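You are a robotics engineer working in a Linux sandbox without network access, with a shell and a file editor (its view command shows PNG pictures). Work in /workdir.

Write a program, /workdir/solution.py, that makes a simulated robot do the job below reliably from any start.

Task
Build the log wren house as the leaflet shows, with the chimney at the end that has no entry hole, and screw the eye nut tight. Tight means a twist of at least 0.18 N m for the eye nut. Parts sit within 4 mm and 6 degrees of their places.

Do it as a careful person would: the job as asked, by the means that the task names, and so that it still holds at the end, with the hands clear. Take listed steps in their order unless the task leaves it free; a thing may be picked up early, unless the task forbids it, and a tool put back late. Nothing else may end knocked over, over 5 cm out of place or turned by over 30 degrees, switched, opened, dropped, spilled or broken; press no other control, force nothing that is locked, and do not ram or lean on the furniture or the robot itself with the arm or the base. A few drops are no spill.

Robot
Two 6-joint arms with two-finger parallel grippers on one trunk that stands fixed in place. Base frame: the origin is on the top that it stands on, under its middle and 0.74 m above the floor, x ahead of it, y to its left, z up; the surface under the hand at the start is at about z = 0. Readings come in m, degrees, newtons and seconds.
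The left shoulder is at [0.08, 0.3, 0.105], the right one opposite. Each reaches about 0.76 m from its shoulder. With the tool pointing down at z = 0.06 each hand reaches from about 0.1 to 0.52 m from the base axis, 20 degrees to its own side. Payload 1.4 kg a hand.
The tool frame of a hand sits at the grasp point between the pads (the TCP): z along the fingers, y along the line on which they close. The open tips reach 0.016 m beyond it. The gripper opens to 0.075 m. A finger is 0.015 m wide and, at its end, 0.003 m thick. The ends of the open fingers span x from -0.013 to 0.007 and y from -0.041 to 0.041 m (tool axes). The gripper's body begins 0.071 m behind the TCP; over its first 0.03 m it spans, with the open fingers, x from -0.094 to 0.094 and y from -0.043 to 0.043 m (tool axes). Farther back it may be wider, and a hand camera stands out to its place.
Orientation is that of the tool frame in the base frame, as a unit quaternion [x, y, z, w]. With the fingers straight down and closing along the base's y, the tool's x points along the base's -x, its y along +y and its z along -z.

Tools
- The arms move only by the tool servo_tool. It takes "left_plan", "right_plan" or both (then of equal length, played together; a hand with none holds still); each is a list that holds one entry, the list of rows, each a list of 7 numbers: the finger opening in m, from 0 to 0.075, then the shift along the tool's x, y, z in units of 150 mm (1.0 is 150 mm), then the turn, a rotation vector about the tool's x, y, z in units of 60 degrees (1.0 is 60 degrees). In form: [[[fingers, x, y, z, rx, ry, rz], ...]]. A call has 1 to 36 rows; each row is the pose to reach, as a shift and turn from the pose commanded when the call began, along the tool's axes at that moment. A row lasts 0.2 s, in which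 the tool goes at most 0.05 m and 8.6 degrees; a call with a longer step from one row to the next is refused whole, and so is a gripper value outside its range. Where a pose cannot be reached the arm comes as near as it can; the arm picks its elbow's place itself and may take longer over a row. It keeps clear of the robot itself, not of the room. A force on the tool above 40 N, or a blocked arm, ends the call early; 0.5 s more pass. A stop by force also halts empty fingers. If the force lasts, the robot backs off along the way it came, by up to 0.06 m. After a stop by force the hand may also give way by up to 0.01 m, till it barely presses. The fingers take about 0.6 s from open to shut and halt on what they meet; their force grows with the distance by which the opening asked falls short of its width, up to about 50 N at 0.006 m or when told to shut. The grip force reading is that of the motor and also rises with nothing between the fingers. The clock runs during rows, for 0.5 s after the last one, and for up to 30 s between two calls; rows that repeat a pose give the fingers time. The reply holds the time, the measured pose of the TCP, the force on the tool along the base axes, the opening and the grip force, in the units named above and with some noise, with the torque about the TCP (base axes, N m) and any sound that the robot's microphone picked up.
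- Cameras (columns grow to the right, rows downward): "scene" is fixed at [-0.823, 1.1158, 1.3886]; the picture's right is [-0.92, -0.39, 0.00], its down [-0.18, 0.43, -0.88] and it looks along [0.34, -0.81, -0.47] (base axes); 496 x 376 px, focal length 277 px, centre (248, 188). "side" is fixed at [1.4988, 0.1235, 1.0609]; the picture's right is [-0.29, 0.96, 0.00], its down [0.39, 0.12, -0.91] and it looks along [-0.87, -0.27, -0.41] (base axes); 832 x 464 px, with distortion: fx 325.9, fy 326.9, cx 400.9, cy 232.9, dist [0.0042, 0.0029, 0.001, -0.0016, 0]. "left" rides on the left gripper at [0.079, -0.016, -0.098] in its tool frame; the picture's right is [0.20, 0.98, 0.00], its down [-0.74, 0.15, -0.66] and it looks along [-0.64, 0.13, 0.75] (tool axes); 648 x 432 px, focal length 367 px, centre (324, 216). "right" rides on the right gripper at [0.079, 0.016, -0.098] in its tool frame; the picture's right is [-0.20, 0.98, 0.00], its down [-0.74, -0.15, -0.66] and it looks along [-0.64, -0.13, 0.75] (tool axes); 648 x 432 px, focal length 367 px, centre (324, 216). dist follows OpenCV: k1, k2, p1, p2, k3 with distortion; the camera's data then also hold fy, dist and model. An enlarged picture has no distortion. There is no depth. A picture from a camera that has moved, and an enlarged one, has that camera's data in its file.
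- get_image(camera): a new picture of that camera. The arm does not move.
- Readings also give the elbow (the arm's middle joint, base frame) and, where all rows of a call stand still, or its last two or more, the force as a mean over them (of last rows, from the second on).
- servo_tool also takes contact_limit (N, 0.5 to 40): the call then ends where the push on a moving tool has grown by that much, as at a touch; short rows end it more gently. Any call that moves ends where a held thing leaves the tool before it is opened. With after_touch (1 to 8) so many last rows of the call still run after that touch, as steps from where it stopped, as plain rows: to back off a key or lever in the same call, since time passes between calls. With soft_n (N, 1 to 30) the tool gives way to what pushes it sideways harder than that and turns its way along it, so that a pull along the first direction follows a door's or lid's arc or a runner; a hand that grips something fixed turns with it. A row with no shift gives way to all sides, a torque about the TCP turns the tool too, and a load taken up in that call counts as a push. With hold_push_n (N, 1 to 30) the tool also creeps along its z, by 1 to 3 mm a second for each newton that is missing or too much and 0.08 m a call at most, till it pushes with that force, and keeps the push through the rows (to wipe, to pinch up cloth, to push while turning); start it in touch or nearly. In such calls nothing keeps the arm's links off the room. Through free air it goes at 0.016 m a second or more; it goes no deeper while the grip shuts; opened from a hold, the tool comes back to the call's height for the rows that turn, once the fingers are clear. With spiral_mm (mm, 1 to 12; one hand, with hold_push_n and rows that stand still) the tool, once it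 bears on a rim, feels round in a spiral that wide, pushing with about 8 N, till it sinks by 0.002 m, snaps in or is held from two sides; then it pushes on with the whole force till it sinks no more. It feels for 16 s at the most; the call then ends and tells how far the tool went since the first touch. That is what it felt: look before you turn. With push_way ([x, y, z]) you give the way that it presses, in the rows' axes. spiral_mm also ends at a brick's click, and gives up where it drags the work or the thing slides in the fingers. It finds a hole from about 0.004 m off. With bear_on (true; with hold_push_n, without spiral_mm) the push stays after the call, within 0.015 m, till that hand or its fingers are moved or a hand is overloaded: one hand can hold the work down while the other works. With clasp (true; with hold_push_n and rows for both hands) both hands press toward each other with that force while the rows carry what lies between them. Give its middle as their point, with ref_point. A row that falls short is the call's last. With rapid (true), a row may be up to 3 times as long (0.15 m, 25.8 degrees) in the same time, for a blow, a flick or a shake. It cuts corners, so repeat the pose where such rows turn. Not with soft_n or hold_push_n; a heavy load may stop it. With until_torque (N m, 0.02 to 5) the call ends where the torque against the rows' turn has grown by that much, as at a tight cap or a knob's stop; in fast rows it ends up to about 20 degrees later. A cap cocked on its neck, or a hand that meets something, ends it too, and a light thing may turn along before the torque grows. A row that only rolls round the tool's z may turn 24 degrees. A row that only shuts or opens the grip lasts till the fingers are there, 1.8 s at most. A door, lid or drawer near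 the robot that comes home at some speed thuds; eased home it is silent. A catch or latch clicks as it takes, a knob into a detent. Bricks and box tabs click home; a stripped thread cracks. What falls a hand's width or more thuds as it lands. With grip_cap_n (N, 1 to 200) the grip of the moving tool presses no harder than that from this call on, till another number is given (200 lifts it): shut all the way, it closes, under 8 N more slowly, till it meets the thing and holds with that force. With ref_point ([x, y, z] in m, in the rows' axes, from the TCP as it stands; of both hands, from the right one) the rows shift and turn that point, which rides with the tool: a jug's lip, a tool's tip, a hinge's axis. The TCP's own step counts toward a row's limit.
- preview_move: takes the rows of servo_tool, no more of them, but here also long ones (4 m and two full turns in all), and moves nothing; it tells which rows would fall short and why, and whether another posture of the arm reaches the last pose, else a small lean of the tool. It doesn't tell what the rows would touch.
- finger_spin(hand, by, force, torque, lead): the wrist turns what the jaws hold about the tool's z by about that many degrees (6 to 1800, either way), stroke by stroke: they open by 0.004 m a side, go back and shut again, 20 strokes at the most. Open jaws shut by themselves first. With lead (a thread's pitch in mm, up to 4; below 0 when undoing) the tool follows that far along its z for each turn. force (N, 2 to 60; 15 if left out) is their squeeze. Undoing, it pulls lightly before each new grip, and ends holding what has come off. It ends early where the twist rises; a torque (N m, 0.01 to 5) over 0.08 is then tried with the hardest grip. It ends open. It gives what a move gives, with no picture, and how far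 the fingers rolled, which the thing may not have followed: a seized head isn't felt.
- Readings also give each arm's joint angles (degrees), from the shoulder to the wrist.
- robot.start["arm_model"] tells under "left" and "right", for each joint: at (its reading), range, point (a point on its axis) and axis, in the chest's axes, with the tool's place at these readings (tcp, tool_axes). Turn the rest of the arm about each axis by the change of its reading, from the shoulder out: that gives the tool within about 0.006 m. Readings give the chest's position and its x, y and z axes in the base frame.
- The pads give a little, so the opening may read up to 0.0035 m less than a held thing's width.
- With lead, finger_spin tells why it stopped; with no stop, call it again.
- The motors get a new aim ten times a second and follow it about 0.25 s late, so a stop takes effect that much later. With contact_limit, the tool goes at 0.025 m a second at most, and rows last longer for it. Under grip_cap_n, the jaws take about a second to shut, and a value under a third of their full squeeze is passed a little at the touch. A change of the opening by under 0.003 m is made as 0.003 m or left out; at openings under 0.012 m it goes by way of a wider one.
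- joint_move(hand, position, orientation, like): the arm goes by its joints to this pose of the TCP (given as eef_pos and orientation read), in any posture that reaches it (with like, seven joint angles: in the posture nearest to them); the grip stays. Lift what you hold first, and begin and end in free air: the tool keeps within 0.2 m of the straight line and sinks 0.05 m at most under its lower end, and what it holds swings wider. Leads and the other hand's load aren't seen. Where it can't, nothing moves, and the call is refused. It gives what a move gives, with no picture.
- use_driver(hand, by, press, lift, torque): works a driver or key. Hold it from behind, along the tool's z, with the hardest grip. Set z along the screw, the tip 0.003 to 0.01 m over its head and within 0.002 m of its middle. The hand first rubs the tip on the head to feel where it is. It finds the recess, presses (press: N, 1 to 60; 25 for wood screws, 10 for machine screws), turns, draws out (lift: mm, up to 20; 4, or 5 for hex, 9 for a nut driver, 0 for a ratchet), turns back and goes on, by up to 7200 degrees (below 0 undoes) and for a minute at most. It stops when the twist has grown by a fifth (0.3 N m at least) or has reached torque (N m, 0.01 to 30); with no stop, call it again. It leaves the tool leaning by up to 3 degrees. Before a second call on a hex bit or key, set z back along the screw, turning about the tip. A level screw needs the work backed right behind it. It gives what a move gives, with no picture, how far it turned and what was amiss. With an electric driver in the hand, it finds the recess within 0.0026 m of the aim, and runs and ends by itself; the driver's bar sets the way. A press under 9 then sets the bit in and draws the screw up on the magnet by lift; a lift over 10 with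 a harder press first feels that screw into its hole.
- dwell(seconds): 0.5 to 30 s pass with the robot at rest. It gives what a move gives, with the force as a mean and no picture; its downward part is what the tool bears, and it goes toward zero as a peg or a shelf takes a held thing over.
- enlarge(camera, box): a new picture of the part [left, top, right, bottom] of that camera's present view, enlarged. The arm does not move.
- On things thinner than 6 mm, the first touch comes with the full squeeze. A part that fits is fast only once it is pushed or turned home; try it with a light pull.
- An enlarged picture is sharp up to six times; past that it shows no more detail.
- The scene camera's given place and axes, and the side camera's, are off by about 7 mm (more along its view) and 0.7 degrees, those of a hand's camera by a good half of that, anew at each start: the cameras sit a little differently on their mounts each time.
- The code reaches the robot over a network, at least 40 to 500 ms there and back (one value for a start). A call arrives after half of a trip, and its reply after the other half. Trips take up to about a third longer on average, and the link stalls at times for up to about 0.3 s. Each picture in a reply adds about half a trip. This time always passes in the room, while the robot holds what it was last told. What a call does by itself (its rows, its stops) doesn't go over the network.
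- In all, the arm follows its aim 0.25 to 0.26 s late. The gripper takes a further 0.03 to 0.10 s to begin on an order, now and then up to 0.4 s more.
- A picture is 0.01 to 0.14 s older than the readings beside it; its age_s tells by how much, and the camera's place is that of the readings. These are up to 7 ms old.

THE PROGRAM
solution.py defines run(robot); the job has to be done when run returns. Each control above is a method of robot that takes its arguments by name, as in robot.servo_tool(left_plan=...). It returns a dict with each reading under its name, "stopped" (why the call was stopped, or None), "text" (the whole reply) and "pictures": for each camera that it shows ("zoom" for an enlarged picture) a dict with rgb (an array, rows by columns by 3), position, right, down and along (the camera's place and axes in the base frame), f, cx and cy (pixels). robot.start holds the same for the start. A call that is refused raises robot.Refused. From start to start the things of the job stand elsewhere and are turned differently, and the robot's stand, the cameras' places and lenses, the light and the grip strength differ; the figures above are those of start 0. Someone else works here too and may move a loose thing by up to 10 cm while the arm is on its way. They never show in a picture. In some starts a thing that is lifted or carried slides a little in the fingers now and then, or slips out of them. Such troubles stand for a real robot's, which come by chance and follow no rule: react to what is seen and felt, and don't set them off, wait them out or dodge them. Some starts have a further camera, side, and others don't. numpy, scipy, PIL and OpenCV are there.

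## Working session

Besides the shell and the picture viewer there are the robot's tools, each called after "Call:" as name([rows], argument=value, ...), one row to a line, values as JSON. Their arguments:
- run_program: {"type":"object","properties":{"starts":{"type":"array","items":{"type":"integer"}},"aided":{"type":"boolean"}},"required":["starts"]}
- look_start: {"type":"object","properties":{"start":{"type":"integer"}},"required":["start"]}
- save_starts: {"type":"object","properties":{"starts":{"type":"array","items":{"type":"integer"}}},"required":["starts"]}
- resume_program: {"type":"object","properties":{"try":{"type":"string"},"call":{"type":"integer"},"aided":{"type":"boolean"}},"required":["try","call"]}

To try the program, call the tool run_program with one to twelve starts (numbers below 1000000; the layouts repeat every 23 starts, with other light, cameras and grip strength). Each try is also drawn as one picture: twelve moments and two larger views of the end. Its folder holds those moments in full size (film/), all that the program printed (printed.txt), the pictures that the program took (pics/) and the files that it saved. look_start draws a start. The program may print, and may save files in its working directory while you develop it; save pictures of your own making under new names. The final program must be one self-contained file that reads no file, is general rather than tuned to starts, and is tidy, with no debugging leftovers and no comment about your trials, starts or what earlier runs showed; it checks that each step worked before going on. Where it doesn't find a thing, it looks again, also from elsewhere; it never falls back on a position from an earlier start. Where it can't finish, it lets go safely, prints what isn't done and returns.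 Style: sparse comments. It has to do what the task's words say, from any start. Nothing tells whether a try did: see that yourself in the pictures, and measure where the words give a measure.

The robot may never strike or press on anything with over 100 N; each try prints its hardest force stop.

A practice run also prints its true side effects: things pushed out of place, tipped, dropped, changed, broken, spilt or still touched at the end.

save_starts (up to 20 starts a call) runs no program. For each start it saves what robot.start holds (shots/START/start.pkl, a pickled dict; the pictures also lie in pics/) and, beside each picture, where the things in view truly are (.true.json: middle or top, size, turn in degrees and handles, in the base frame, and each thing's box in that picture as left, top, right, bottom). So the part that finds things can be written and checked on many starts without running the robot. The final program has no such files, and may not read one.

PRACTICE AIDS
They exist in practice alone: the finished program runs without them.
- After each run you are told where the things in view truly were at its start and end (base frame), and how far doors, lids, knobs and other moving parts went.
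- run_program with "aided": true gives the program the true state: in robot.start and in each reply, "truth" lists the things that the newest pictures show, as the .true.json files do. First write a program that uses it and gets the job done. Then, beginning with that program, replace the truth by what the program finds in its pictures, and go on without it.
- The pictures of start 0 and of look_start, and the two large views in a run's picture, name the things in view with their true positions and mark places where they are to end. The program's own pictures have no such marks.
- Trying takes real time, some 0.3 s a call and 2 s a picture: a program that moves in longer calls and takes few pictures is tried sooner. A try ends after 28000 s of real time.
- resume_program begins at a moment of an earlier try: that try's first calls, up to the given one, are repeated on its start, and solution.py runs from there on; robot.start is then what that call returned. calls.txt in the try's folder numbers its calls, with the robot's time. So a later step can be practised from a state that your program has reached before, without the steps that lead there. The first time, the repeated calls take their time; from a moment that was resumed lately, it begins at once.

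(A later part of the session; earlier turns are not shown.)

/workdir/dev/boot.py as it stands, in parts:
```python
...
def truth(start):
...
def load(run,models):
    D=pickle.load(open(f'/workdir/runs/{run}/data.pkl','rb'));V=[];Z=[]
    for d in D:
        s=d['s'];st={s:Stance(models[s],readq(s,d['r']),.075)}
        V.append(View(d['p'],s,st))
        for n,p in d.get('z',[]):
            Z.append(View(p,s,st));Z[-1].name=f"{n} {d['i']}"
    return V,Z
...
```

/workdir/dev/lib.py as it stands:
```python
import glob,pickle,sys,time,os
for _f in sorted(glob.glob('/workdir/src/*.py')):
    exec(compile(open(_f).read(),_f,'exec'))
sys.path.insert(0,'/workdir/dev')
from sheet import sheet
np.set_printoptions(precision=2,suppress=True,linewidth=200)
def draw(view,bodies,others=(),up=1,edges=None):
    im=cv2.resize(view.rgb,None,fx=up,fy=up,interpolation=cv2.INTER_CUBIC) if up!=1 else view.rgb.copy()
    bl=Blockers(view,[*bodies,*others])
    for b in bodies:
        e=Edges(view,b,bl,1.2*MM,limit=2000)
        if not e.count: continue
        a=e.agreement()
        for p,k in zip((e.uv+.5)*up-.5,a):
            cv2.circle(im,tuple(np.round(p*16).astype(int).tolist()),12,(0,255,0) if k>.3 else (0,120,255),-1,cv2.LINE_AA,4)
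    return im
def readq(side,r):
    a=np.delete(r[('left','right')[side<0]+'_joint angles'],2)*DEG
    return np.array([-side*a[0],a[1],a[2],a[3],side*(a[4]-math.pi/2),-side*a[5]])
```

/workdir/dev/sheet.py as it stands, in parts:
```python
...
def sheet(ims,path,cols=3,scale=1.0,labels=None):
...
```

```bash
cd /workdir && cat dev/t10.py dev/cal.py dev/boot.py dev/dimfit.py; cat solution.py; ls runs v shots/0 start0/pics
```

```text
from lib import *
J=pickle.load(open('/workdir/runs/008_start1/joints.pkl','rb'))
def fuse(s,r):
    h=('left','right')[s<0];q0=readq(s,r);T,p,a=forward(s,q0)
    A=np.r_[np.eye(6)/(.03*DEG),cross(a,T[:3,3]-p).T/(.05*MM),a.T/(.035*DEG)]
    b=np.r_[np.zeros(6),(r[h+'_eef_pos']-T[:3,3])/(.05*MM),rotvec(Rotation.from_quat(r[h+'_orientation']).as_matrix()@T[:3,:3].T)/(.035*DEG)]
    return q0+np.linalg.lstsq(A,b,rcond=None)[0]
C=np.array([j[0] for j in J])/DEG;Q1=np.array([fuse(1,j[1]) for j in J])/DEG;Q=np.array([fuse(1,j[2]) for j in J])/DEG
im=np.full((900,1800,3),255,np.uint8)
for j in range(6):
    ox,oy=(j%2)*900,(j//2)*300+150
    for y in np.arange(-3,3.1,.5):cv2.line(im,(ox,int(oy-y*45)),(ox+880,int(oy-y*45)),(220,220,220))
    for A,c in((C,(0,0,0)),(Q1,(0,160,255)),(Q,(255,0,0))):
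        cv2.polylines(im,[np.c_[ox+np.arange(len(A))*6,oy-(A[:,j]-C[0,j])*45].astype(np.int32)],False,c,1,cv2.LINE_AA)
sheet([im],'/workdir/v/a.png',1)
dq=np.diff(Q,axis=0);e=(Q-C)[1:]
for j in range(6):
    up=dq[:,j]>.08;dn=dq[:,j]<-.08;print(j,'up',e[up,j].mean().round(3),e[up,j].std().round(3),'down',e[dn,j].mean().round(3),e[dn,j].std().round(3),'late',(Q-Q1)[:,j].std().round(3))
e=Q-C;dc=np.diff(C,axis=0)
for j in range(6):
    for sl in(slice(0,40),slice(40,80),slice(80,140)):
        A=np.c_[e[:-1,j],dc[:,j],np.sign(dc[:,j]),np.ones(len(dc))][sl];y=e[1:,j][sl];x=np.linalg.lstsq(A,y,rcond=None)[0];print(j,x,(y-A@x).std().round(3),y.std().round(3),end=' | ')
    print()
print(np.corrcoef(e[1:80].T))
E=np.array([(forward(1,q*DEG)[0]-forward(1,c*DEG)[0])[:3,3] for q,c in zip(Q,C)])*1e3;print(E.std(0),E[:30].T)
from truecam import *
def calibrate(run):
    S=pickle.load(open(f'/workdir/runs/{run}/sfm.pkl','rb'));Cs=pickle.load(open(f'/workdir/runs/{run}/cams.pkl','rb'))
    models={1:ArmModel(1),-1:ArmModel(-1)};V,_=load(run,models)
    for s,m in models.items():
        I=[i for i in range(92) if V[i].side==s and S['cnt'][i]>60];Lp=np.linalg.cholesky(m.var.info).T
        def f(y):
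            m.var.x=y*m.UNITS;r=[]
            for i in I:
                C=V[i].camera()[0];r+=[(Cs[i][:3,3]-C[:3,3])*2e3,rotvec(Cs[i][:3,:3]@C[:3,:3].T)/DEG*10]
            return np.concatenate(r+[Lp@(m.var.x-m.var.mean)])
        r=least_squares(f,m.USUAL,loss='soft_l1',f_scale=2);f(r.x);print(s,r.fun[:-24].std().round(2),(r.fun[-24:]**2).sum().round(1),r.x)
    return models
def models_of(start):
    models={1:ArmModel(1),-1:ArmModel(-1)}
    for s,x in pickle.load(open(f'/workdir/dev/cal{start}.pkl','rb')).items():models[s].var.x=x
    return models
if __name__=='__main__':
    for st in(1,2,6):pickle.dump({s:m.var.x for s,m in calibrate(f'005_start{st}').items()},open(f'cal{st}.pkl','wb'))
    D=pickle.load(open(f'/workdir/runs/005_start1/data.pkl','rb'))
    for s in(1,-1):
        m=ArmModel(s);h=('left','right')[s<0];A=[];b=[];R=[]
        for d in D:
            if d['s']!=s:continue
            p=d['p'];r=d['r'];Rc=Rotation.from_matrix(np.c_[p['right'],p['down'],p['along']]).as_matrix();Rt=forward(s,readq(s,r))[0][:3,:3]
            R.append(rotvec(m.camera[:3,:3].T@Rt.T@Rc)/DEG);A.append(np.c_[Rc@m.camera[:3,:3].T,np.eye(3)]);b.append(p['position']-r[h+'_eef_pos'])
        x,res=np.linalg.lstsq(np.vstack(A),np.concatenate(b),rcond=None)[:2];print(x*1e3,np.sqrt(res/len(b)/3)*1e3,np.mean(R,0),np.std(R,0))
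from lib import *
import json
from scipy.optimize import least_squares
def truth(start):
    T={}
    for f in glob.glob(f'/workdir/shots/{start}/pics/*.true.json'):
        for t in json.load(open(f))['things']:T[(t['name'],tuple(t['centre']))]=t
    out=[]
    for t in T.values():
        k={'notched log':'log','entry gable':'entry','plain gable':'plain','roof board':'roof'}[t['name']]
        out.append(Body(k,flat(*t['centre'][:2],(t['yaw']+(90 if k=='roof' else 0))*DEG,.011 if k=='log' else 0)))
    return out
def load(run,models):
    D=pickle.load(open(f'/workdir/runs/{run}/data.pkl','rb'));V=[];Z=[]
    for d in D:
        s=d['s'];st={s:Stance(models[s],readq(s,d['r']),.075)}
        V.append(View(d['p'],s,st))
        for n,p in d.get('z',[]):
            Z.append(View(p,s,st));Z[-1].name=f"{n} {d['i']}"
    return V,Z
def calib_sfm(run,V,models,W,sc):
    S=pickle.load(open(f'/workdir/runs/{run}/sfm.pkl','rb'))
    for s,m in models.items():
        idx=[i for i in range(len(V)) if V[i].side==s and S['cnt'][i]>60]
        def f(x):
            m.zero.x=x[:6];m.mount.x=x[6:];r=[]
            for i in idx:
                M=W@frame(S['R'][i],S['C'][i]*sc);C=V[i].camera()[0]
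                r+=[(M[:3,3]-C[:3,3])*1e3,rotvec(M[:3,:3]@C[:3,:3].T)/DEG*5]
            return np.concatenate(r+[x[:6]/m.zero.sigma,x[6:]/m.mount.sigma])
        r=least_squares(f,np.zeros(12));f(r.x);print(s,r.fun.std(),m.zero.x/DEG,m.mount.x[:3]*1e3,m.mount.x[3:]/DEG)
# crude own-finger mask from the pictures
def add_masks(V):
    M={}
    for s in(1,-1):
        med=np.median(np.array([v.rgb.max(2) for v in V if v.side==s]),0);m=(med<100).astype(np.uint8)
        M[s]=cv2.dilate(cv2.morphologyEx(m,cv2.MORPH_OPEN,np.ones((3,3))),np.ones((9,9)))>0
    def within(self,uv,margin=2):
        ok=((uv>margin)&(uv<self.size-1-margin)).all(-1)
        p=np.clip((uv-self.centre)*366.9/self.f+[323.5,215.5],0,[647,431]).astype(int)
        return ok&~M[self.side][p[...,1],p[...,0]]
    View.within=within
    return M
if __name__=='__main__':
    models={1:ArmModel(1),-1:ArmModel(-1)}
    V,_=load('005_start1',models);add_masks(V)
    calib_sfm('005_start1',V,models,nudge(np.r_[-14.5e-3,-5.35e-3,2.96e-3,np.array([-.42,1.69,.76])*DEG]),1.0177)
    B=truth(1)
    for b in B:b.loosen([.5,.5,.01],[.01,.01,.4])
    L=[b for b in B if b.kind=='log']
    t=time.time()
    free=[v for m in models.values() for v in(m.zero,m.mount,m.sag)]+[b.var for b in L]
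    E=fit(V[::2],L,free,others=[b for b in B if b.kind!='log'],reaches=(8,4,2))
    print(time.time()-t,np.mean(np.concatenate([e.agreement() for e in E])))
    for m in models.values():print(m.zero.x/DEG,m.sag.x/DEG,m.mount.x[:3]*1e3,m.mount.x[3:]/DEG)
    print(np.array([np.r_[b.var.x[:2]*1e3,b.var.x[5]/DEG] for b in L]).T)
    pickle.dump({s:(m.zero.x,m.sag.x,m.mount.x) for s,m in models.items()},open('cal1.pkl','wb'))
    B+=[Body('base',flat(.332,.031,0)),Body('cleats',flat(.332,.031,0)),Body('ridge',flat(.605,-.258,120*DEG)),Body('chimney',flat(.17,.129,.5))]
    sheet([draw(V[i],B) for i in(16,28,64,87)],'/workdir/v/a.png',2,1.3)
from truecam import *
from scipy.spatial import cKDTree
STEP=dict(nut=1.,chimney=1.)
def mk(kind,d):return Shape(*BUILD[kind](d),step=STEP.get(kind,2.))
def rebuild(B):
    for k in {b.kind for b in B}:SHAPES[k]=mk(k,DIM)
    for b in B:b.shape=SHAPES[b.kind]
def dimfit(views,B,others,free,keys,reaches,verbose=True):
    kinds={b.kind for b in B}
    for reach in reaches:
        rebuild(B);dP={}
        for k in kinds:
            s=SHAPES[k];J=np.zeros((len(s.points),3,len(keys)))
            for i,key in enumerate(keys):
                d=dict(DIM);d[key]+=.01
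                if repr(BUILD[k](d))==repr(BUILD[k](DIM)) and all(np.array_equal(a,b) for a,b in zip(BUILD[k](d)[0],BUILD[k](DIM)[0])):continue
                t=mk(k,d);_,j=cKDTree(np.c_[t.points,(t.n1+t.n2)*.002,abs(t.along)*.002]).query(np.c_[s.points,(s.n1+s.n2)*.002,abs(s.along)*.002])
                v=t.points[j]-s.points;v-=(v*t.along[j]).sum(1)[:,None]*t.along[j];v/=.01
                v[norm(v)>.02]=0;J[:,:,i]=v
            dP[k]=J
        E=[]
        for v in views:
            bl=blockers_in(v,B+others);E+=[e for e in(Edges(v,b,bl,reach*MM) for b in B) if e.count>3]
        ends=np.cumsum([len(v.x) for v in free]);col={v:slice(e-len(v.x),e) for v,e in zip(free,ends)};n=ends[-1];m=len(keys)
        prior=block_diag(*[v.info for v in free],np.eye(m)/1.5**2);mean=np.concatenate([v.mean for v in free]);y=np.zeros(m)
        P0=[e.points for e in E]
        for part in(.5,.4,.3,.2,.15,.1,.07,0):
            x=np.concatenate([v.x for v in free]);H=prior.copy();g=prior@np.r_[mean-x,-y]
            for e,p in zip(E,P0):e.points=p+dP[e.body.kind][e.index]@y
            for e,off,J,A in linearise(E,col,n):
                sg=max(.8,.2*MM*e.scale,part*e.reach);miss,w=e.match(off,sg);w=w/(2*max(1,.5*sg))**2
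                u=np.flatnonzero(A.any(0));K=np.c_[J@A[:,u],np.einsum('ni,nik->nk',J[:,:3]@e.body.state(e.view.stances)[0][:3,:3],dP[e.body.kind][e.index])];u=np.r_[u,n+np.arange(m)]
                H[np.ix_(u,u)]+=(K.T*w)@K;g[u]+=K.T@(w*miss)
            st=np.linalg.solve(H,g);y+=st[n:]
            for v in free:v.x=v.x+st[col[v]]
        for k,d in zip(keys,y):DIM[k]+=float(d)
    rebuild(B);sd=np.sqrt(np.diag(np.linalg.inv(H)))[n:]
    print('agree',np.mean(np.concatenate([e.agreement() for e in E])).round(3),', '.join(f'{k}={DIM[k]:.2f}({s:.2f})' for k,s in zip(keys,sd)))
    return E
def scene1():
    B=truth(1)+[Body('base',flat(.336,.026,0)),Body('cleats',flat(.336,.026,0)),Body('ridge',flat(.603,-.268,127*DEG)),Body('chimney',flat(.168,.124,-.5))]
    if os.path.exists('scene1.pkl'):
        P,d=pickle.load(open('scene1.pkl','rb'));B=[Body(k,p) for k,p in P];rebuild(B)
    return B
def save1(B):pickle.dump(([(b.kind,b.pose) for b in B],DIM),open('scene1.pkl','wb'))
def views1():
    run='005_start1';S=pickle.load(open(f'/workdir/runs/{run}/sfm.pkl','rb'));Cs=pickle.load(open(f'/workdir/runs/{run}/cams.pkl','rb'))
    V=fixed_views(run,Cs);add_masks(V)
    Z=[]
    for d in pickle.load(open('/workdir/runs/006_start1/data.pkl','rb')):
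        for n,p in d['z']:
            z=View(p,d['s'],{d['s']:Fixed(Cs[d['i']],(.3,.2))});z.name=f"{n} {d['i']}";Z.append(z)
    return [v for v,c in zip(V,S['cnt']) if c>60],Z
def crop(v,b,up=3,pad=12,size=(420,300)):
    uv=v.project(v.camera()[0],put(b.pose,b.shape.corners))[0];c=(uv.max(0)+uv.min(0))/2;k=min(np.array(size)/(np.ptp(uv,axis=0)+2*pad))
    return c,k
if __name__=='__main__':
    V,Z=views1();B=scene1()
    def go(kinds,keys,reaches,sig=(3,2)):
        A=[b for b in B if b.kind in kinds]
        for b in A:b.loosen([sig[0],sig[0],.01],[.01,.01,sig[1]])
        dimfit(V,A,[b for b in B if b not in A],[b.var for b in A],keys.split(),reaches)
        for b in A:
            if b.kind!='log':print('  ',b.kind,b.pose[:3,3]*1e3,round(yaw_of(b.pose)/DEG,2))
    go(['log'],'log_l log_w log_h log_e notch_c notch_w floor',(3,3,2,1.5))
    go(['base'],'base_x base_y base_z sill_z sill_c rod_r rod_z washer',(8,6,4,3,2,1.5))
    go(['cleats'],'cleat_l cleat_w cleat_z cleat_x cleat_y',(8,6,4,3,2))
    go(['entry','plain'],'gable_l gable_t eave apex peg_s peg_r peg_l entry_z entry_r',(6,4,3,2,1.5))
    go(['roof'],'roof_l roof_w roof_t handle_l handle_w handle_z hole_c hole_r',(8,6,4,3,2))
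    go(['ridge'],'ridge_l ridge_w ridge_h ridge_v ridge_f ridge_r stub_x stub_w stub_z',(8,6,4,3,2))
    go(['chimney'],'chimney_w chimney_h flue',(8,6,4,3,2),(3,20))
    save1(B)
    sheet([draw(V[i],B) for i in(14,25,58,80)],'/workdir/v/a.png',2,1.3)
import sys,pickle;sys.path.insert(0,'/workdir/dev')
from lib import *
H={1:'left',-1:'right'}
def like(s,q):
    a=np.array([-s*q[0],q[1],0,q[2],q[3],s*q[4]+math.pi/2,-s*q[5]])/DEG;return a.tolist()
def run(robot):
    def jm(s,T):return robot.joint_move(hand=H[s],position=T[:3,3].tolist(),orientation=Rotation.from_matrix(T[:3,:3]).as_quat().tolist(),like=like(s,inverse(s,T)))
    def op(s,w):return robot.servo_tool(**{H[s]+'_plan':[[[w,0,0,0,0,0,0]]*3]})
    G=[];O=[]
    for s in(1,-1):
        for w in(.075,.06,.04,.021,.01,0,.075):
            op(s,w);r=robot.dwell(seconds=.5);p=robot.get_image(camera=H[s])['pictures'][H[s]]
            z=robot.enlarge(camera=H[s],box=[200,60,500,260])['pictures']['zoom']
            O.append(dict(s=s,r=r,p=p,z=z))
    up={s:frame(turn(-EY*60*DEG)[:3,:3]@np.diag([-1.,1,-1]),(.42,.3*s,.32)) for s in(1,-1)}
    for s in(1,-1):jm(s,up[s])
    for s,T,q,U,u in pickle.load(open('/workdir/dev/grip_views.pkl','rb')):
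        try:
            jm(-s,up[-s]);jm(s,T);jm(-s,U)
        except robot.Refused as e:print(str(e)[:100]);continue
        for w in(.075,.021):
            op(s,w);r=robot.dwell(seconds=.5);G.append(dict(s=-s,r=r,p=robot.get_image(camera=H[-s])['pictures'][H[-s]]))
        op(s,.075)
    pickle.dump((O,G),open('grip.pkl','wb'))
    for s in(1,-1):jm(s,up[s])
    s=1;C=frame(rot(EZ*-.3)@np.diag([-1.,1,-1]),(.3,.15,.1));jm(s,C);r=op(s,.03);J=[]
    qc=inverse(s,C);J.append((qc.copy(),r,robot.dwell(seconds=1)))
    def step(dq):
        nonlocal C,qc
        qc=qc+dq;N=forward(s,qc)[0];D=inv(C)@N;C=N
        r=robot.servo_tool(left_plan=[[[.03,*(D[:3,3]/.15),*(rotvec(D)/DEG/60)]]]);J.append((qc.copy(),r,robot.dwell(seconds=.6)))
    for k in range(2):
      for sg in[1]*10+[-1]*20+[1]*10:step(sg*np.array([.1,.1*(1-2*k),.1,.2,.2,.2])*DEG*(1+k))
    rng=np.random.default_rng(0)
    for k in range(60):step(rng.normal(size=6)*.6*DEG+.2*(J[0][0]-qc))
    pickle.dump(J,open('joints.pkl','wb'))
runs:
002_start1
003_start1
004_start1
005_start1
005_start2
005_start6
006_start1
007_start1
008_start1

shots/0:
pics
start.pkl

start0/pics:
000_left.json
000_left.png
000_right.json
000_right.png
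000_scene.json
000_scene.png
000_side.json
000_side.png

v:
a.png
b.png
c.png
d.png
e.png
s2.txt
s6.txt
```

View /workdir/start0/pics/000_scene.png

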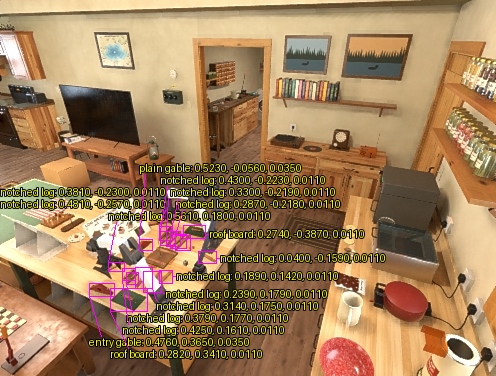

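```bash
cd /workdir/dev && cat > t14.py <<'E'
from boot import *
ims=[]
for st in range(20):
    B=truth(st);im=np.full((360,400,3),255,np.uint8)
    P=lambda p:np.c_[200-p[:,1]*400,320-p[:,0]*400].astype(np.int32)
    for b in B:
        for pc in b.shape.pieces:
            cv2.fillConvexPoly(im,cv2.convexHull(P(put(b.pose,pc))),dict(log=(200,140,70),roof=(30,130,60),plain=(200,40,40),entry=(140,0,140))[b.kind])
    for pc in SHAPES['stand'].pieces: cv2.fillConvexPoly(im,cv2.convexHull(P(pc)),(60,60,60))
    cv2.putText(im,f'{st} n={len(B)}',(5,20),0,.6,(0,0,0));cv2.rectangle(im,(0,0),(399,359),(0,0,0));ims.append(im)
sheet(ims,'/workdir/v/a.png',5)
E
python t14.py; cat sheet.py; ls ../runs/003_start1 ../runs/004_start1 ../runs/003_start1/pics ../runs/004_start1/pics ../runs/002_start1/pics| head -120
```

```text
import sys,numpy as np,cv2
def sheet(ims,path,cols=3,scale=1.0,labels=None):
    h=max(i.shape[0] for i in ims);w=max(i.shape[1] for i in ims)
    rows=(len(ims)+cols-1)//cols
    W=np.zeros((rows*h,cols*w,3),np.uint8)
    for k,im in enumerate(ims):
        im=np.ascontiguousarray(im).copy()
        if im.ndim==2: im=np.dstack([im]*3)
        if labels is not None: cv2.putText(im,str(labels[k]),(5,22),0,.7,(0,255,255),2)
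        W[(k//cols)*h:(k//cols)*h+im.shape[0],(k%cols)*w:(k%cols)*w+im.shape[1]]=im
    if scale!=1: W=cv2.resize(W,None,fx=scale,fy=scale,interpolation=cv2.INTER_AREA if scale<1 else cv2.INTER_CUBIC)
    cv2.imwrite(path,W[...,::-1])
if __name__=='__main__':
    import os
    out,cols,scale=sys.argv[1],int(sys.argv[2]),float(sys.argv[3])
    fs=sys.argv[4:]
    sheet([cv2.imread(f)[...,::-1] for f in fs],out,cols,scale,[os.path.basename(f)[:-4] for f in fs])
../runs/002_start1/pics:
000_left.json
000_left.png
000_right.json
000_right.png
000_scene.json
000_scene.png
000_side.json
000_side.png

../runs/003_start1:
calls.txt
film
film.png
pics
printed.txt
solution.py

../runs/003_start1/pics:
000_left.json
000_left.png
000_right.json
000_right.png
000_scene.json
000_scene.png
000_side.json
000_side.png
001_zoom.json
001_zoom.png
002_zoom.json
002_zoom.png
003_zoom.json
003_zoom.png
004_zoom.json
004_zoom.png
005_zoom.json
005_zoom.png
006_zoom.json
006_zoom.png
007_zoom.json
007_zoom.png
008_zoom.json
008_zoom.png
009_zoom.json
009_zoom.png
010_zoom.json
010_zoom.png
011_zoom.json
011_zoom.png

../runs/004_start1:
calls.txt
film
film.png
hello.txt
pics
printed.txt
solution.py

../runs/004_start1/pics:
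000_left.json
000_left.png
000_right.json
000_right.png
000_scene.json
000_scene.png
000_side.json
000_side.png
010_left.json
010_left.png
011_zoom.json
011_zoom.png
012_zoom.json
012_zoom.png
```

View /workdir/v/a.png

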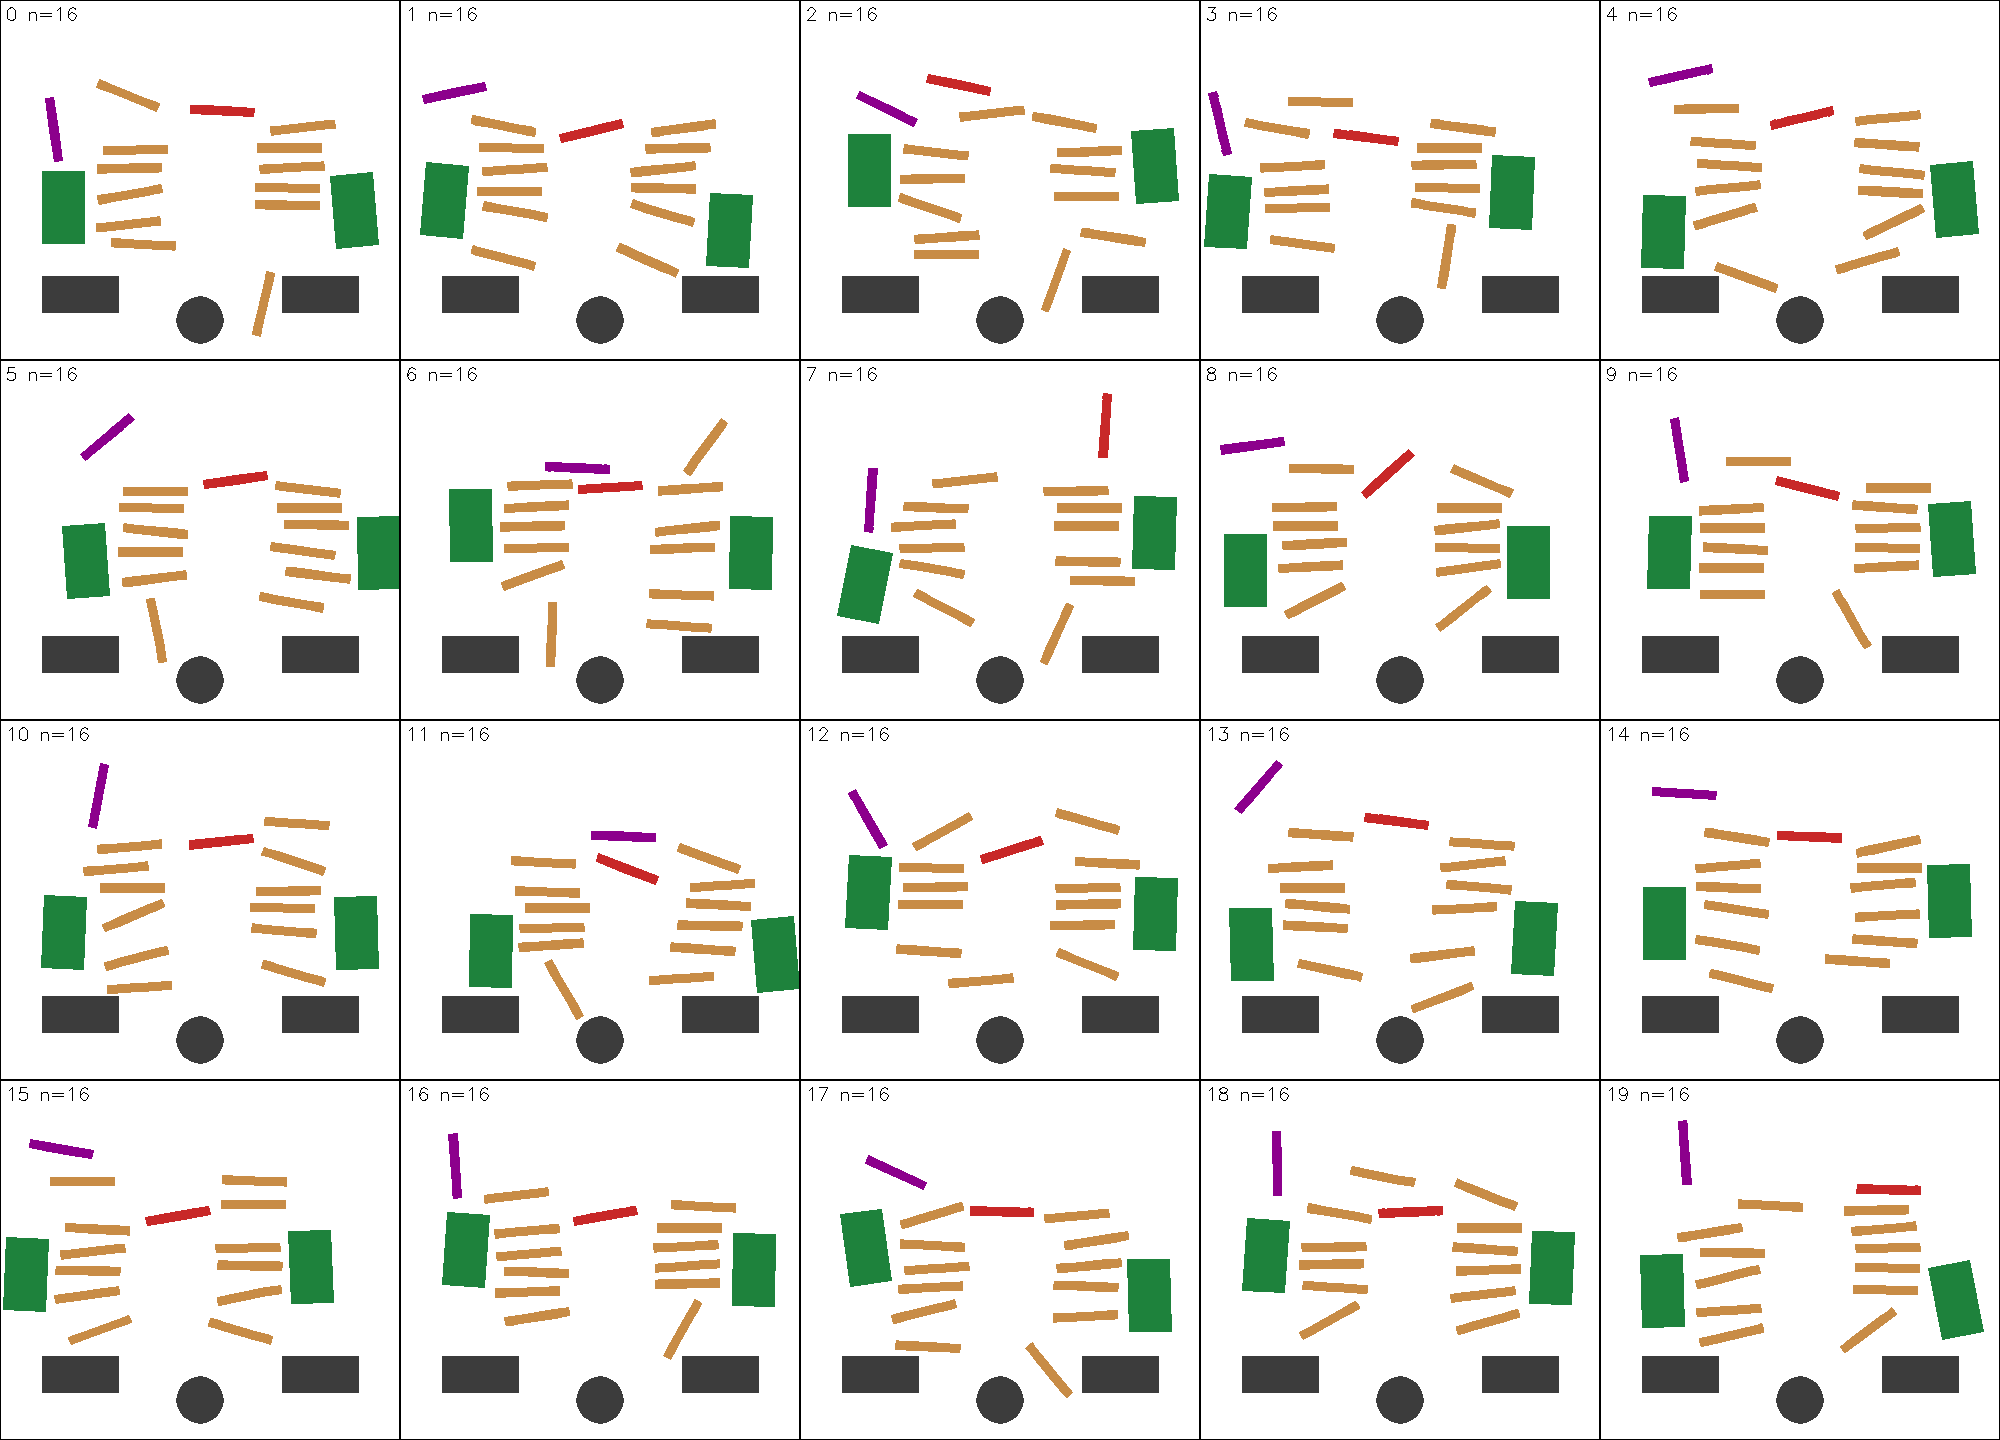

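```bash
cd /workdir && python dev/sheet.py v/a.png 2 1.5 runs/004_start1/pics/010_left.png runs/004_start1/pics/011_zoom.png runs/004_start1/pics/012_zoom.png; ls runs/006_start1/pics runs/007_start1/pics | head -40; cat runs/007_start1/solution.py
```

```text
runs/006_start1/pics:
000_left.json
000_left.png
000_right.json
000_right.png
000_scene.json
000_scene.png
000_side.json
000_side.png
003_left.json
003_left.png
004_zoom.json
004_zoom.png
005_zoom.json
005_zoom.png
009_left.json
009_left.png
010_zoom.json
010_zoom.png
015_left.json
015_left.png
016_zoom.json
016_zoom.png
017_zoom.json
017_zoom.png
022_left.json
022_left.png
023_zoom.json
023_zoom.png
027_left.json
027_left.png
028_zoom.json
028_zoom.png
032_left.json
032_left.png
033_zoom.json
033_zoom.png
046_left.json
046_left.png
047_zoom.json
import sys,pickle;sys.path.insert(0,'/workdir/dev')
from kin import *
np.set_printoptions(precision=1,suppress=True,linewidth=200)
def run(robot):
    f=open('log.txt','w')
    h='left';s=1
    def rd(r):
        T=np.eye(4);T[:3,:3]=Ro.from_quat(r[h+'_orientation']).as_matrix();T[:3,3]=r[h+'_eef_pos'];return T
    def err(r,C):
        T=rd(r);return f"{(T[:3,3]-C[:3,3])*1e3} {np.degrees(Ro.from_matrix(T[:3,:3]@C[:3,:3].T).as_rotvec())}"
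    C=pose([.3,.17,.12],0)
    r=robot.joint_move(hand=h,position=C[:3,3].tolist(),orientation=Ro.from_matrix(C[:3,:3]).as_quat().tolist())
    for k in range(4):
        r=robot.dwell(seconds=.6);print('jm',r['clock'],err(r,C),file=f)
    def mv(d,n=1,hold=0,**kw):
        nonlocal C
        l=C[:3,:3].T@np.array(d)*1e-3/.15
        r=robot.servo_tool(left_plan=[[[.04,*(l*min(1,(k+1)/n)),0,0,0] for k in range(n+hold)]],**kw)
        C=C.copy();C[:3,3]+=np.array(d)*1e-3
        return r
    for d in ([0,0,-30],[1,0,0],[1,0,0],[1,0,0],[1,0,0],[-1,0,0],[-1,0,0],[-1,0,0],[-1,0,0],[0,1,0],[0,1,0],[0,1,0],[0,-1,0],[0,-1,0],[0,-1,0],[0,0,1],[0,0,1],[0,0,1],[0,0,-1],[0,0,-1],[0,0,-1],[3,0,0],[-3,0,0],[0,3,0],[0,-3,0],[0,0,3],[0,0,-3],[10,0,0],[-10,0,0],[0,10,0],[0,-10,0],[0,0,10],[0,0,-10],[0,0,0],[0,0,0]):
        r=mv(d);a=err(r,C);r=robot.dwell(seconds=.6);b=err(r,C);r=robot.dwell(seconds=1.5)
        print(d,a,'|',b,'|',err(r,C),np.array(r[h+'_mean force']),file=f)
    for k in range(2):
      r=mv([0,0,30],hold=8);print('up',err(r,C),file=f)
      for j in range(6):
        r=mv([0,0,-5],n=2);print('down',err(r,C),r[h+'_ft_force'],file=f)
```

View /workdir/v/a.png

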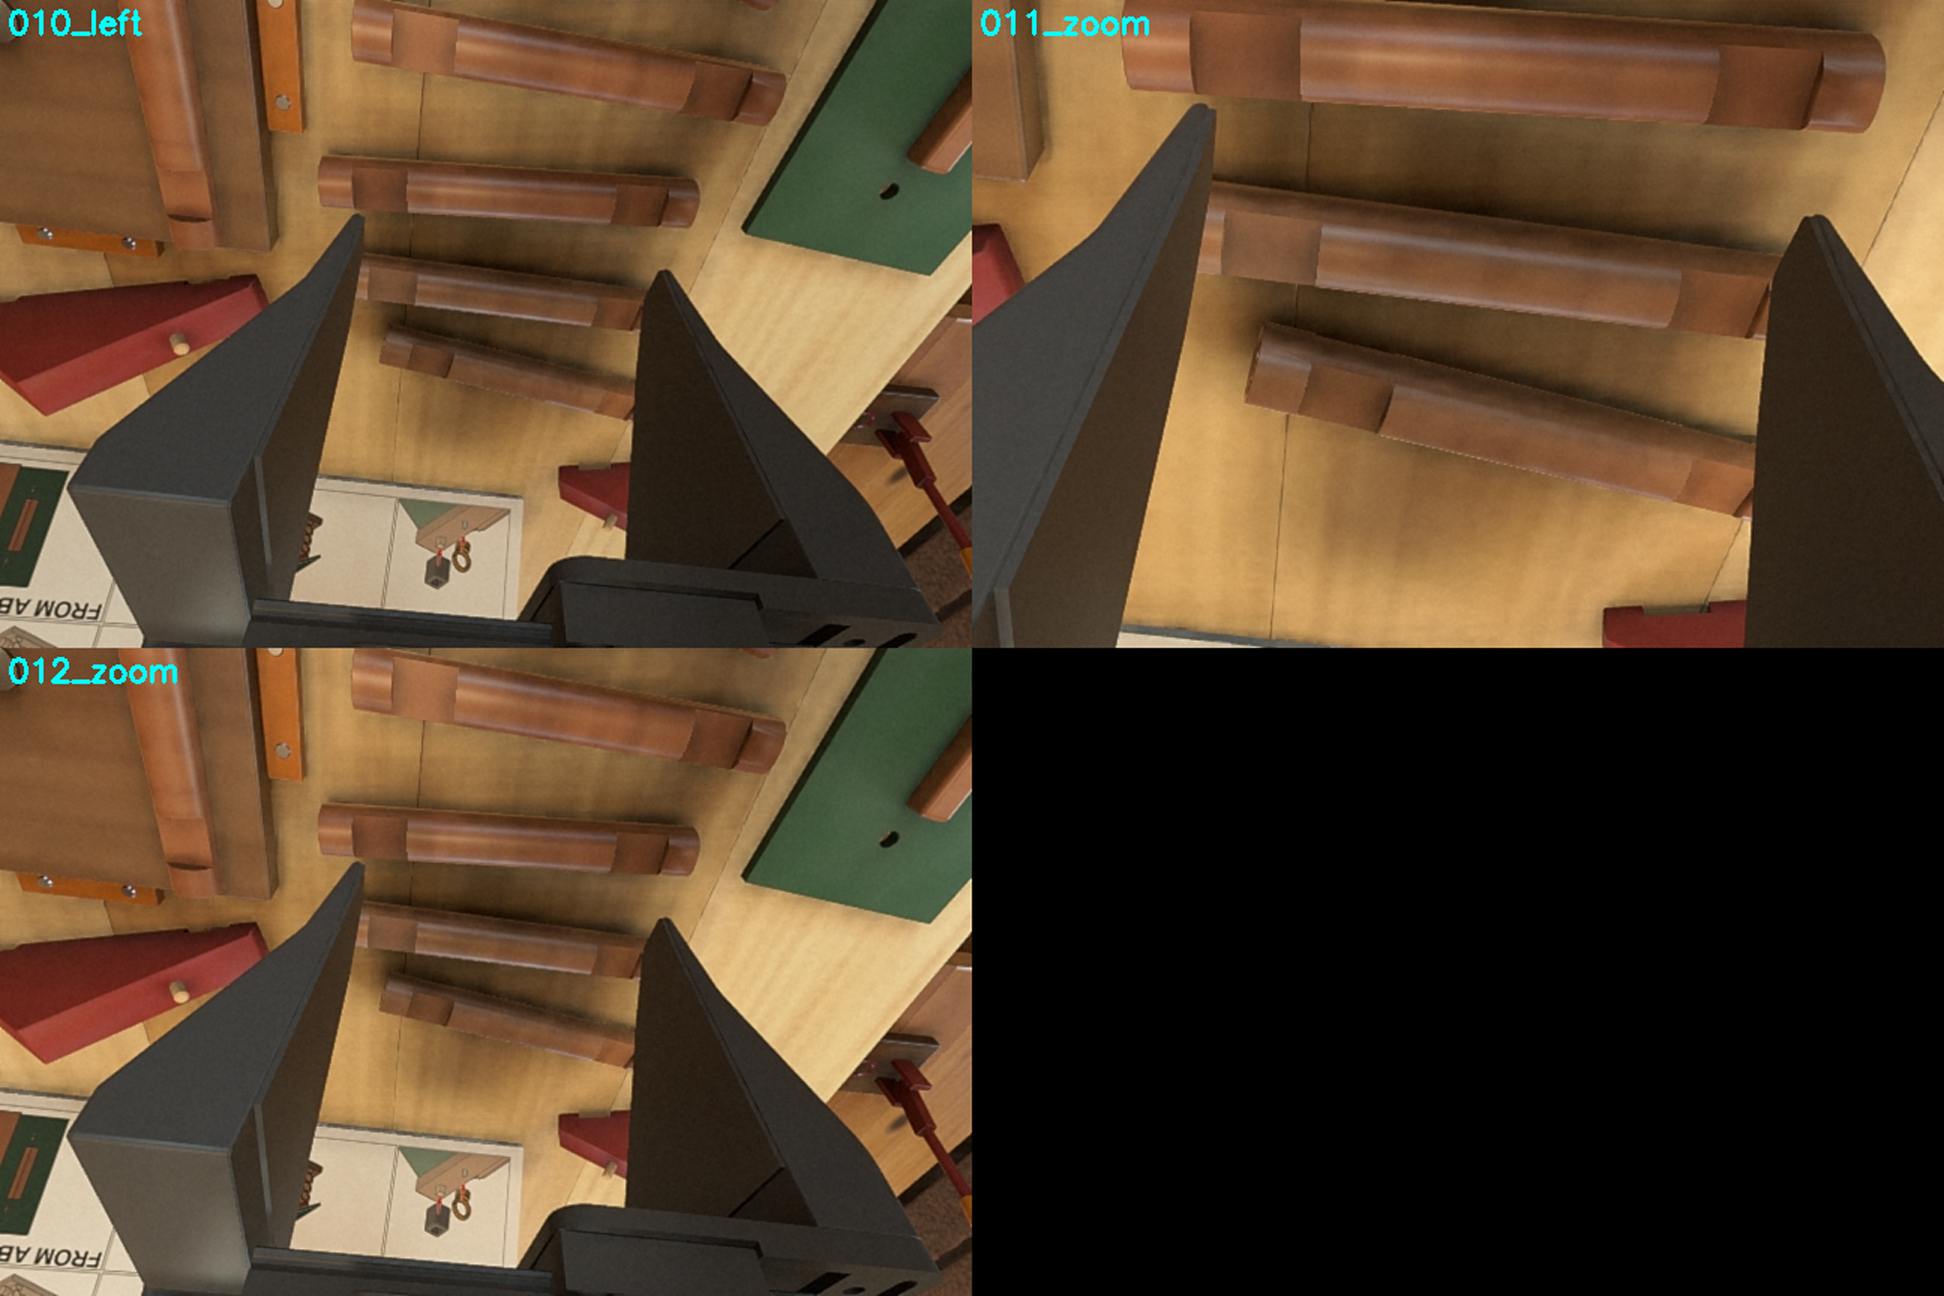

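```bash
cd /workdir/dev && python - <<'E'
from lib import *
D=pickle.load(open('/workdir/runs/006_start1/data.pkl','rb'))
print([(d['i'],d['s'],[n for n,p in d['z']]) for d in D])
D5=pickle.load(open('/workdir/runs/005_start1/data.pkl','rb'))
print([(i,[n for n,p in d.get('z',[])]) for i,d in enumerate(D5) if d.get('z')])
E
cat /workdir/runs/003_start1/solution.py; cat /workdir/runs/008_start1/calls.txt | head -20
```

```text
[(0, 1, ['logend2', 'egable']), (1, 1, ['nut']), (3, 1, ['gable', 'sill2']), (5, 1, ['rod']), (6, 1, ['logend2']), (7, 1, ['logend']), (16, 1, ['ridge', 'rod', 'logend', 'sill']), (17, 1, ['roof']), (18, 1, ['rod', 'logend']), (24, 1, ['rod']), (25, 1, ['ch']), (27, 1, ['ch']), (28, 1, ['ridge']), (31, 1, ['ch', 'nut', 'sill']), (34, 1, ['sill']), (36, 1, ['logend']), (38, 1, ['egable']), (39, 1, ['gable', 'sill2']), (40, 1, ['gable', 'sill', 'sill2']), (41, 1, ['logend']), (44, 1, ['gable']), (50, -1, ['sill2']), (57, -1, ['roof2']), (60, -1, ['nut']), (62, -1, ['logend2']), (64, -1, ['ridge', 'roof2']), (65, -1, ['logend2']), (71, -1, ['logend2']), (74, -1, ['ridge']), (75, -1, ['ch', 'nut']), (77, -1, ['sill2']), (83, -1, ['gable']), (85, -1, ['roof2']), (86, -1, ['ch']), (87, -1, ['nut', 'rod', 'sill'])]
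[]
import pickle
def run(robot):
    print(robot.start.keys())
    print(robot.start.get("truth"))
    boxes=[(170,20,315,130),(174,35,244,88),(236,35,306,88),(174,62,244,115),(236,62,306,115),(176,85,246,138),(210,85,290,145),(205,130,290,220),(190,215,260,255),(295,100,365,150),(335,185,405,255)]
    for b in boxes:
        r=robot.enlarge(camera="scene",box=list(b))
        p=r["pictures"]
        print(b,{k:(v['rgb'].shape,v['f'],v['cx'],v['cy']) for k,v in p.items()}, r['clock'] if 'clock' in r else None)
    print(r)
1 1.2 s servo_tool
2 2.5 s dwell
3 2.7 s get_image
4 3.1 s enlarge
5 4.8 s servo_tool
6 6.1 s dwell
7 6.3 s get_image
8 6.7 s enlarge
9 8.3 s servo_tool
10 9.6 s dwell
11 9.8 s get_image
12 10.2 s enlarge
13 11.8 s servo_tool
14 13.1 s dwell
15 13.4 s get_image
16 13.7 s enlarge
17 15.4 s servo_tool
18 16.6 s dwell
19 16.9 s get_image
20 17.2 s enlarge
```

```bash
cd /workdir && python dev/sheet.py v/a.png 2 1.3 runs/003_start1/pics/001_zoom.png runs/003_start1/pics/004_zoom.png runs/003_start1/pics/005_zoom.png runs/003_start1/pics/006_zoom.png; cd dev; python - <<'E'
from lib import *
D=pickle.load(open('/workdir/runs/006_start1/data.pkl','rb'))
ims=[p['rgb'] for d in D for n,p in d['z'] if n in('nut','ch','rod','ridge')]
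sheet(ims[:16],'/workdir/v/b.png',4,.75)
E
```

```text
(no output)
```

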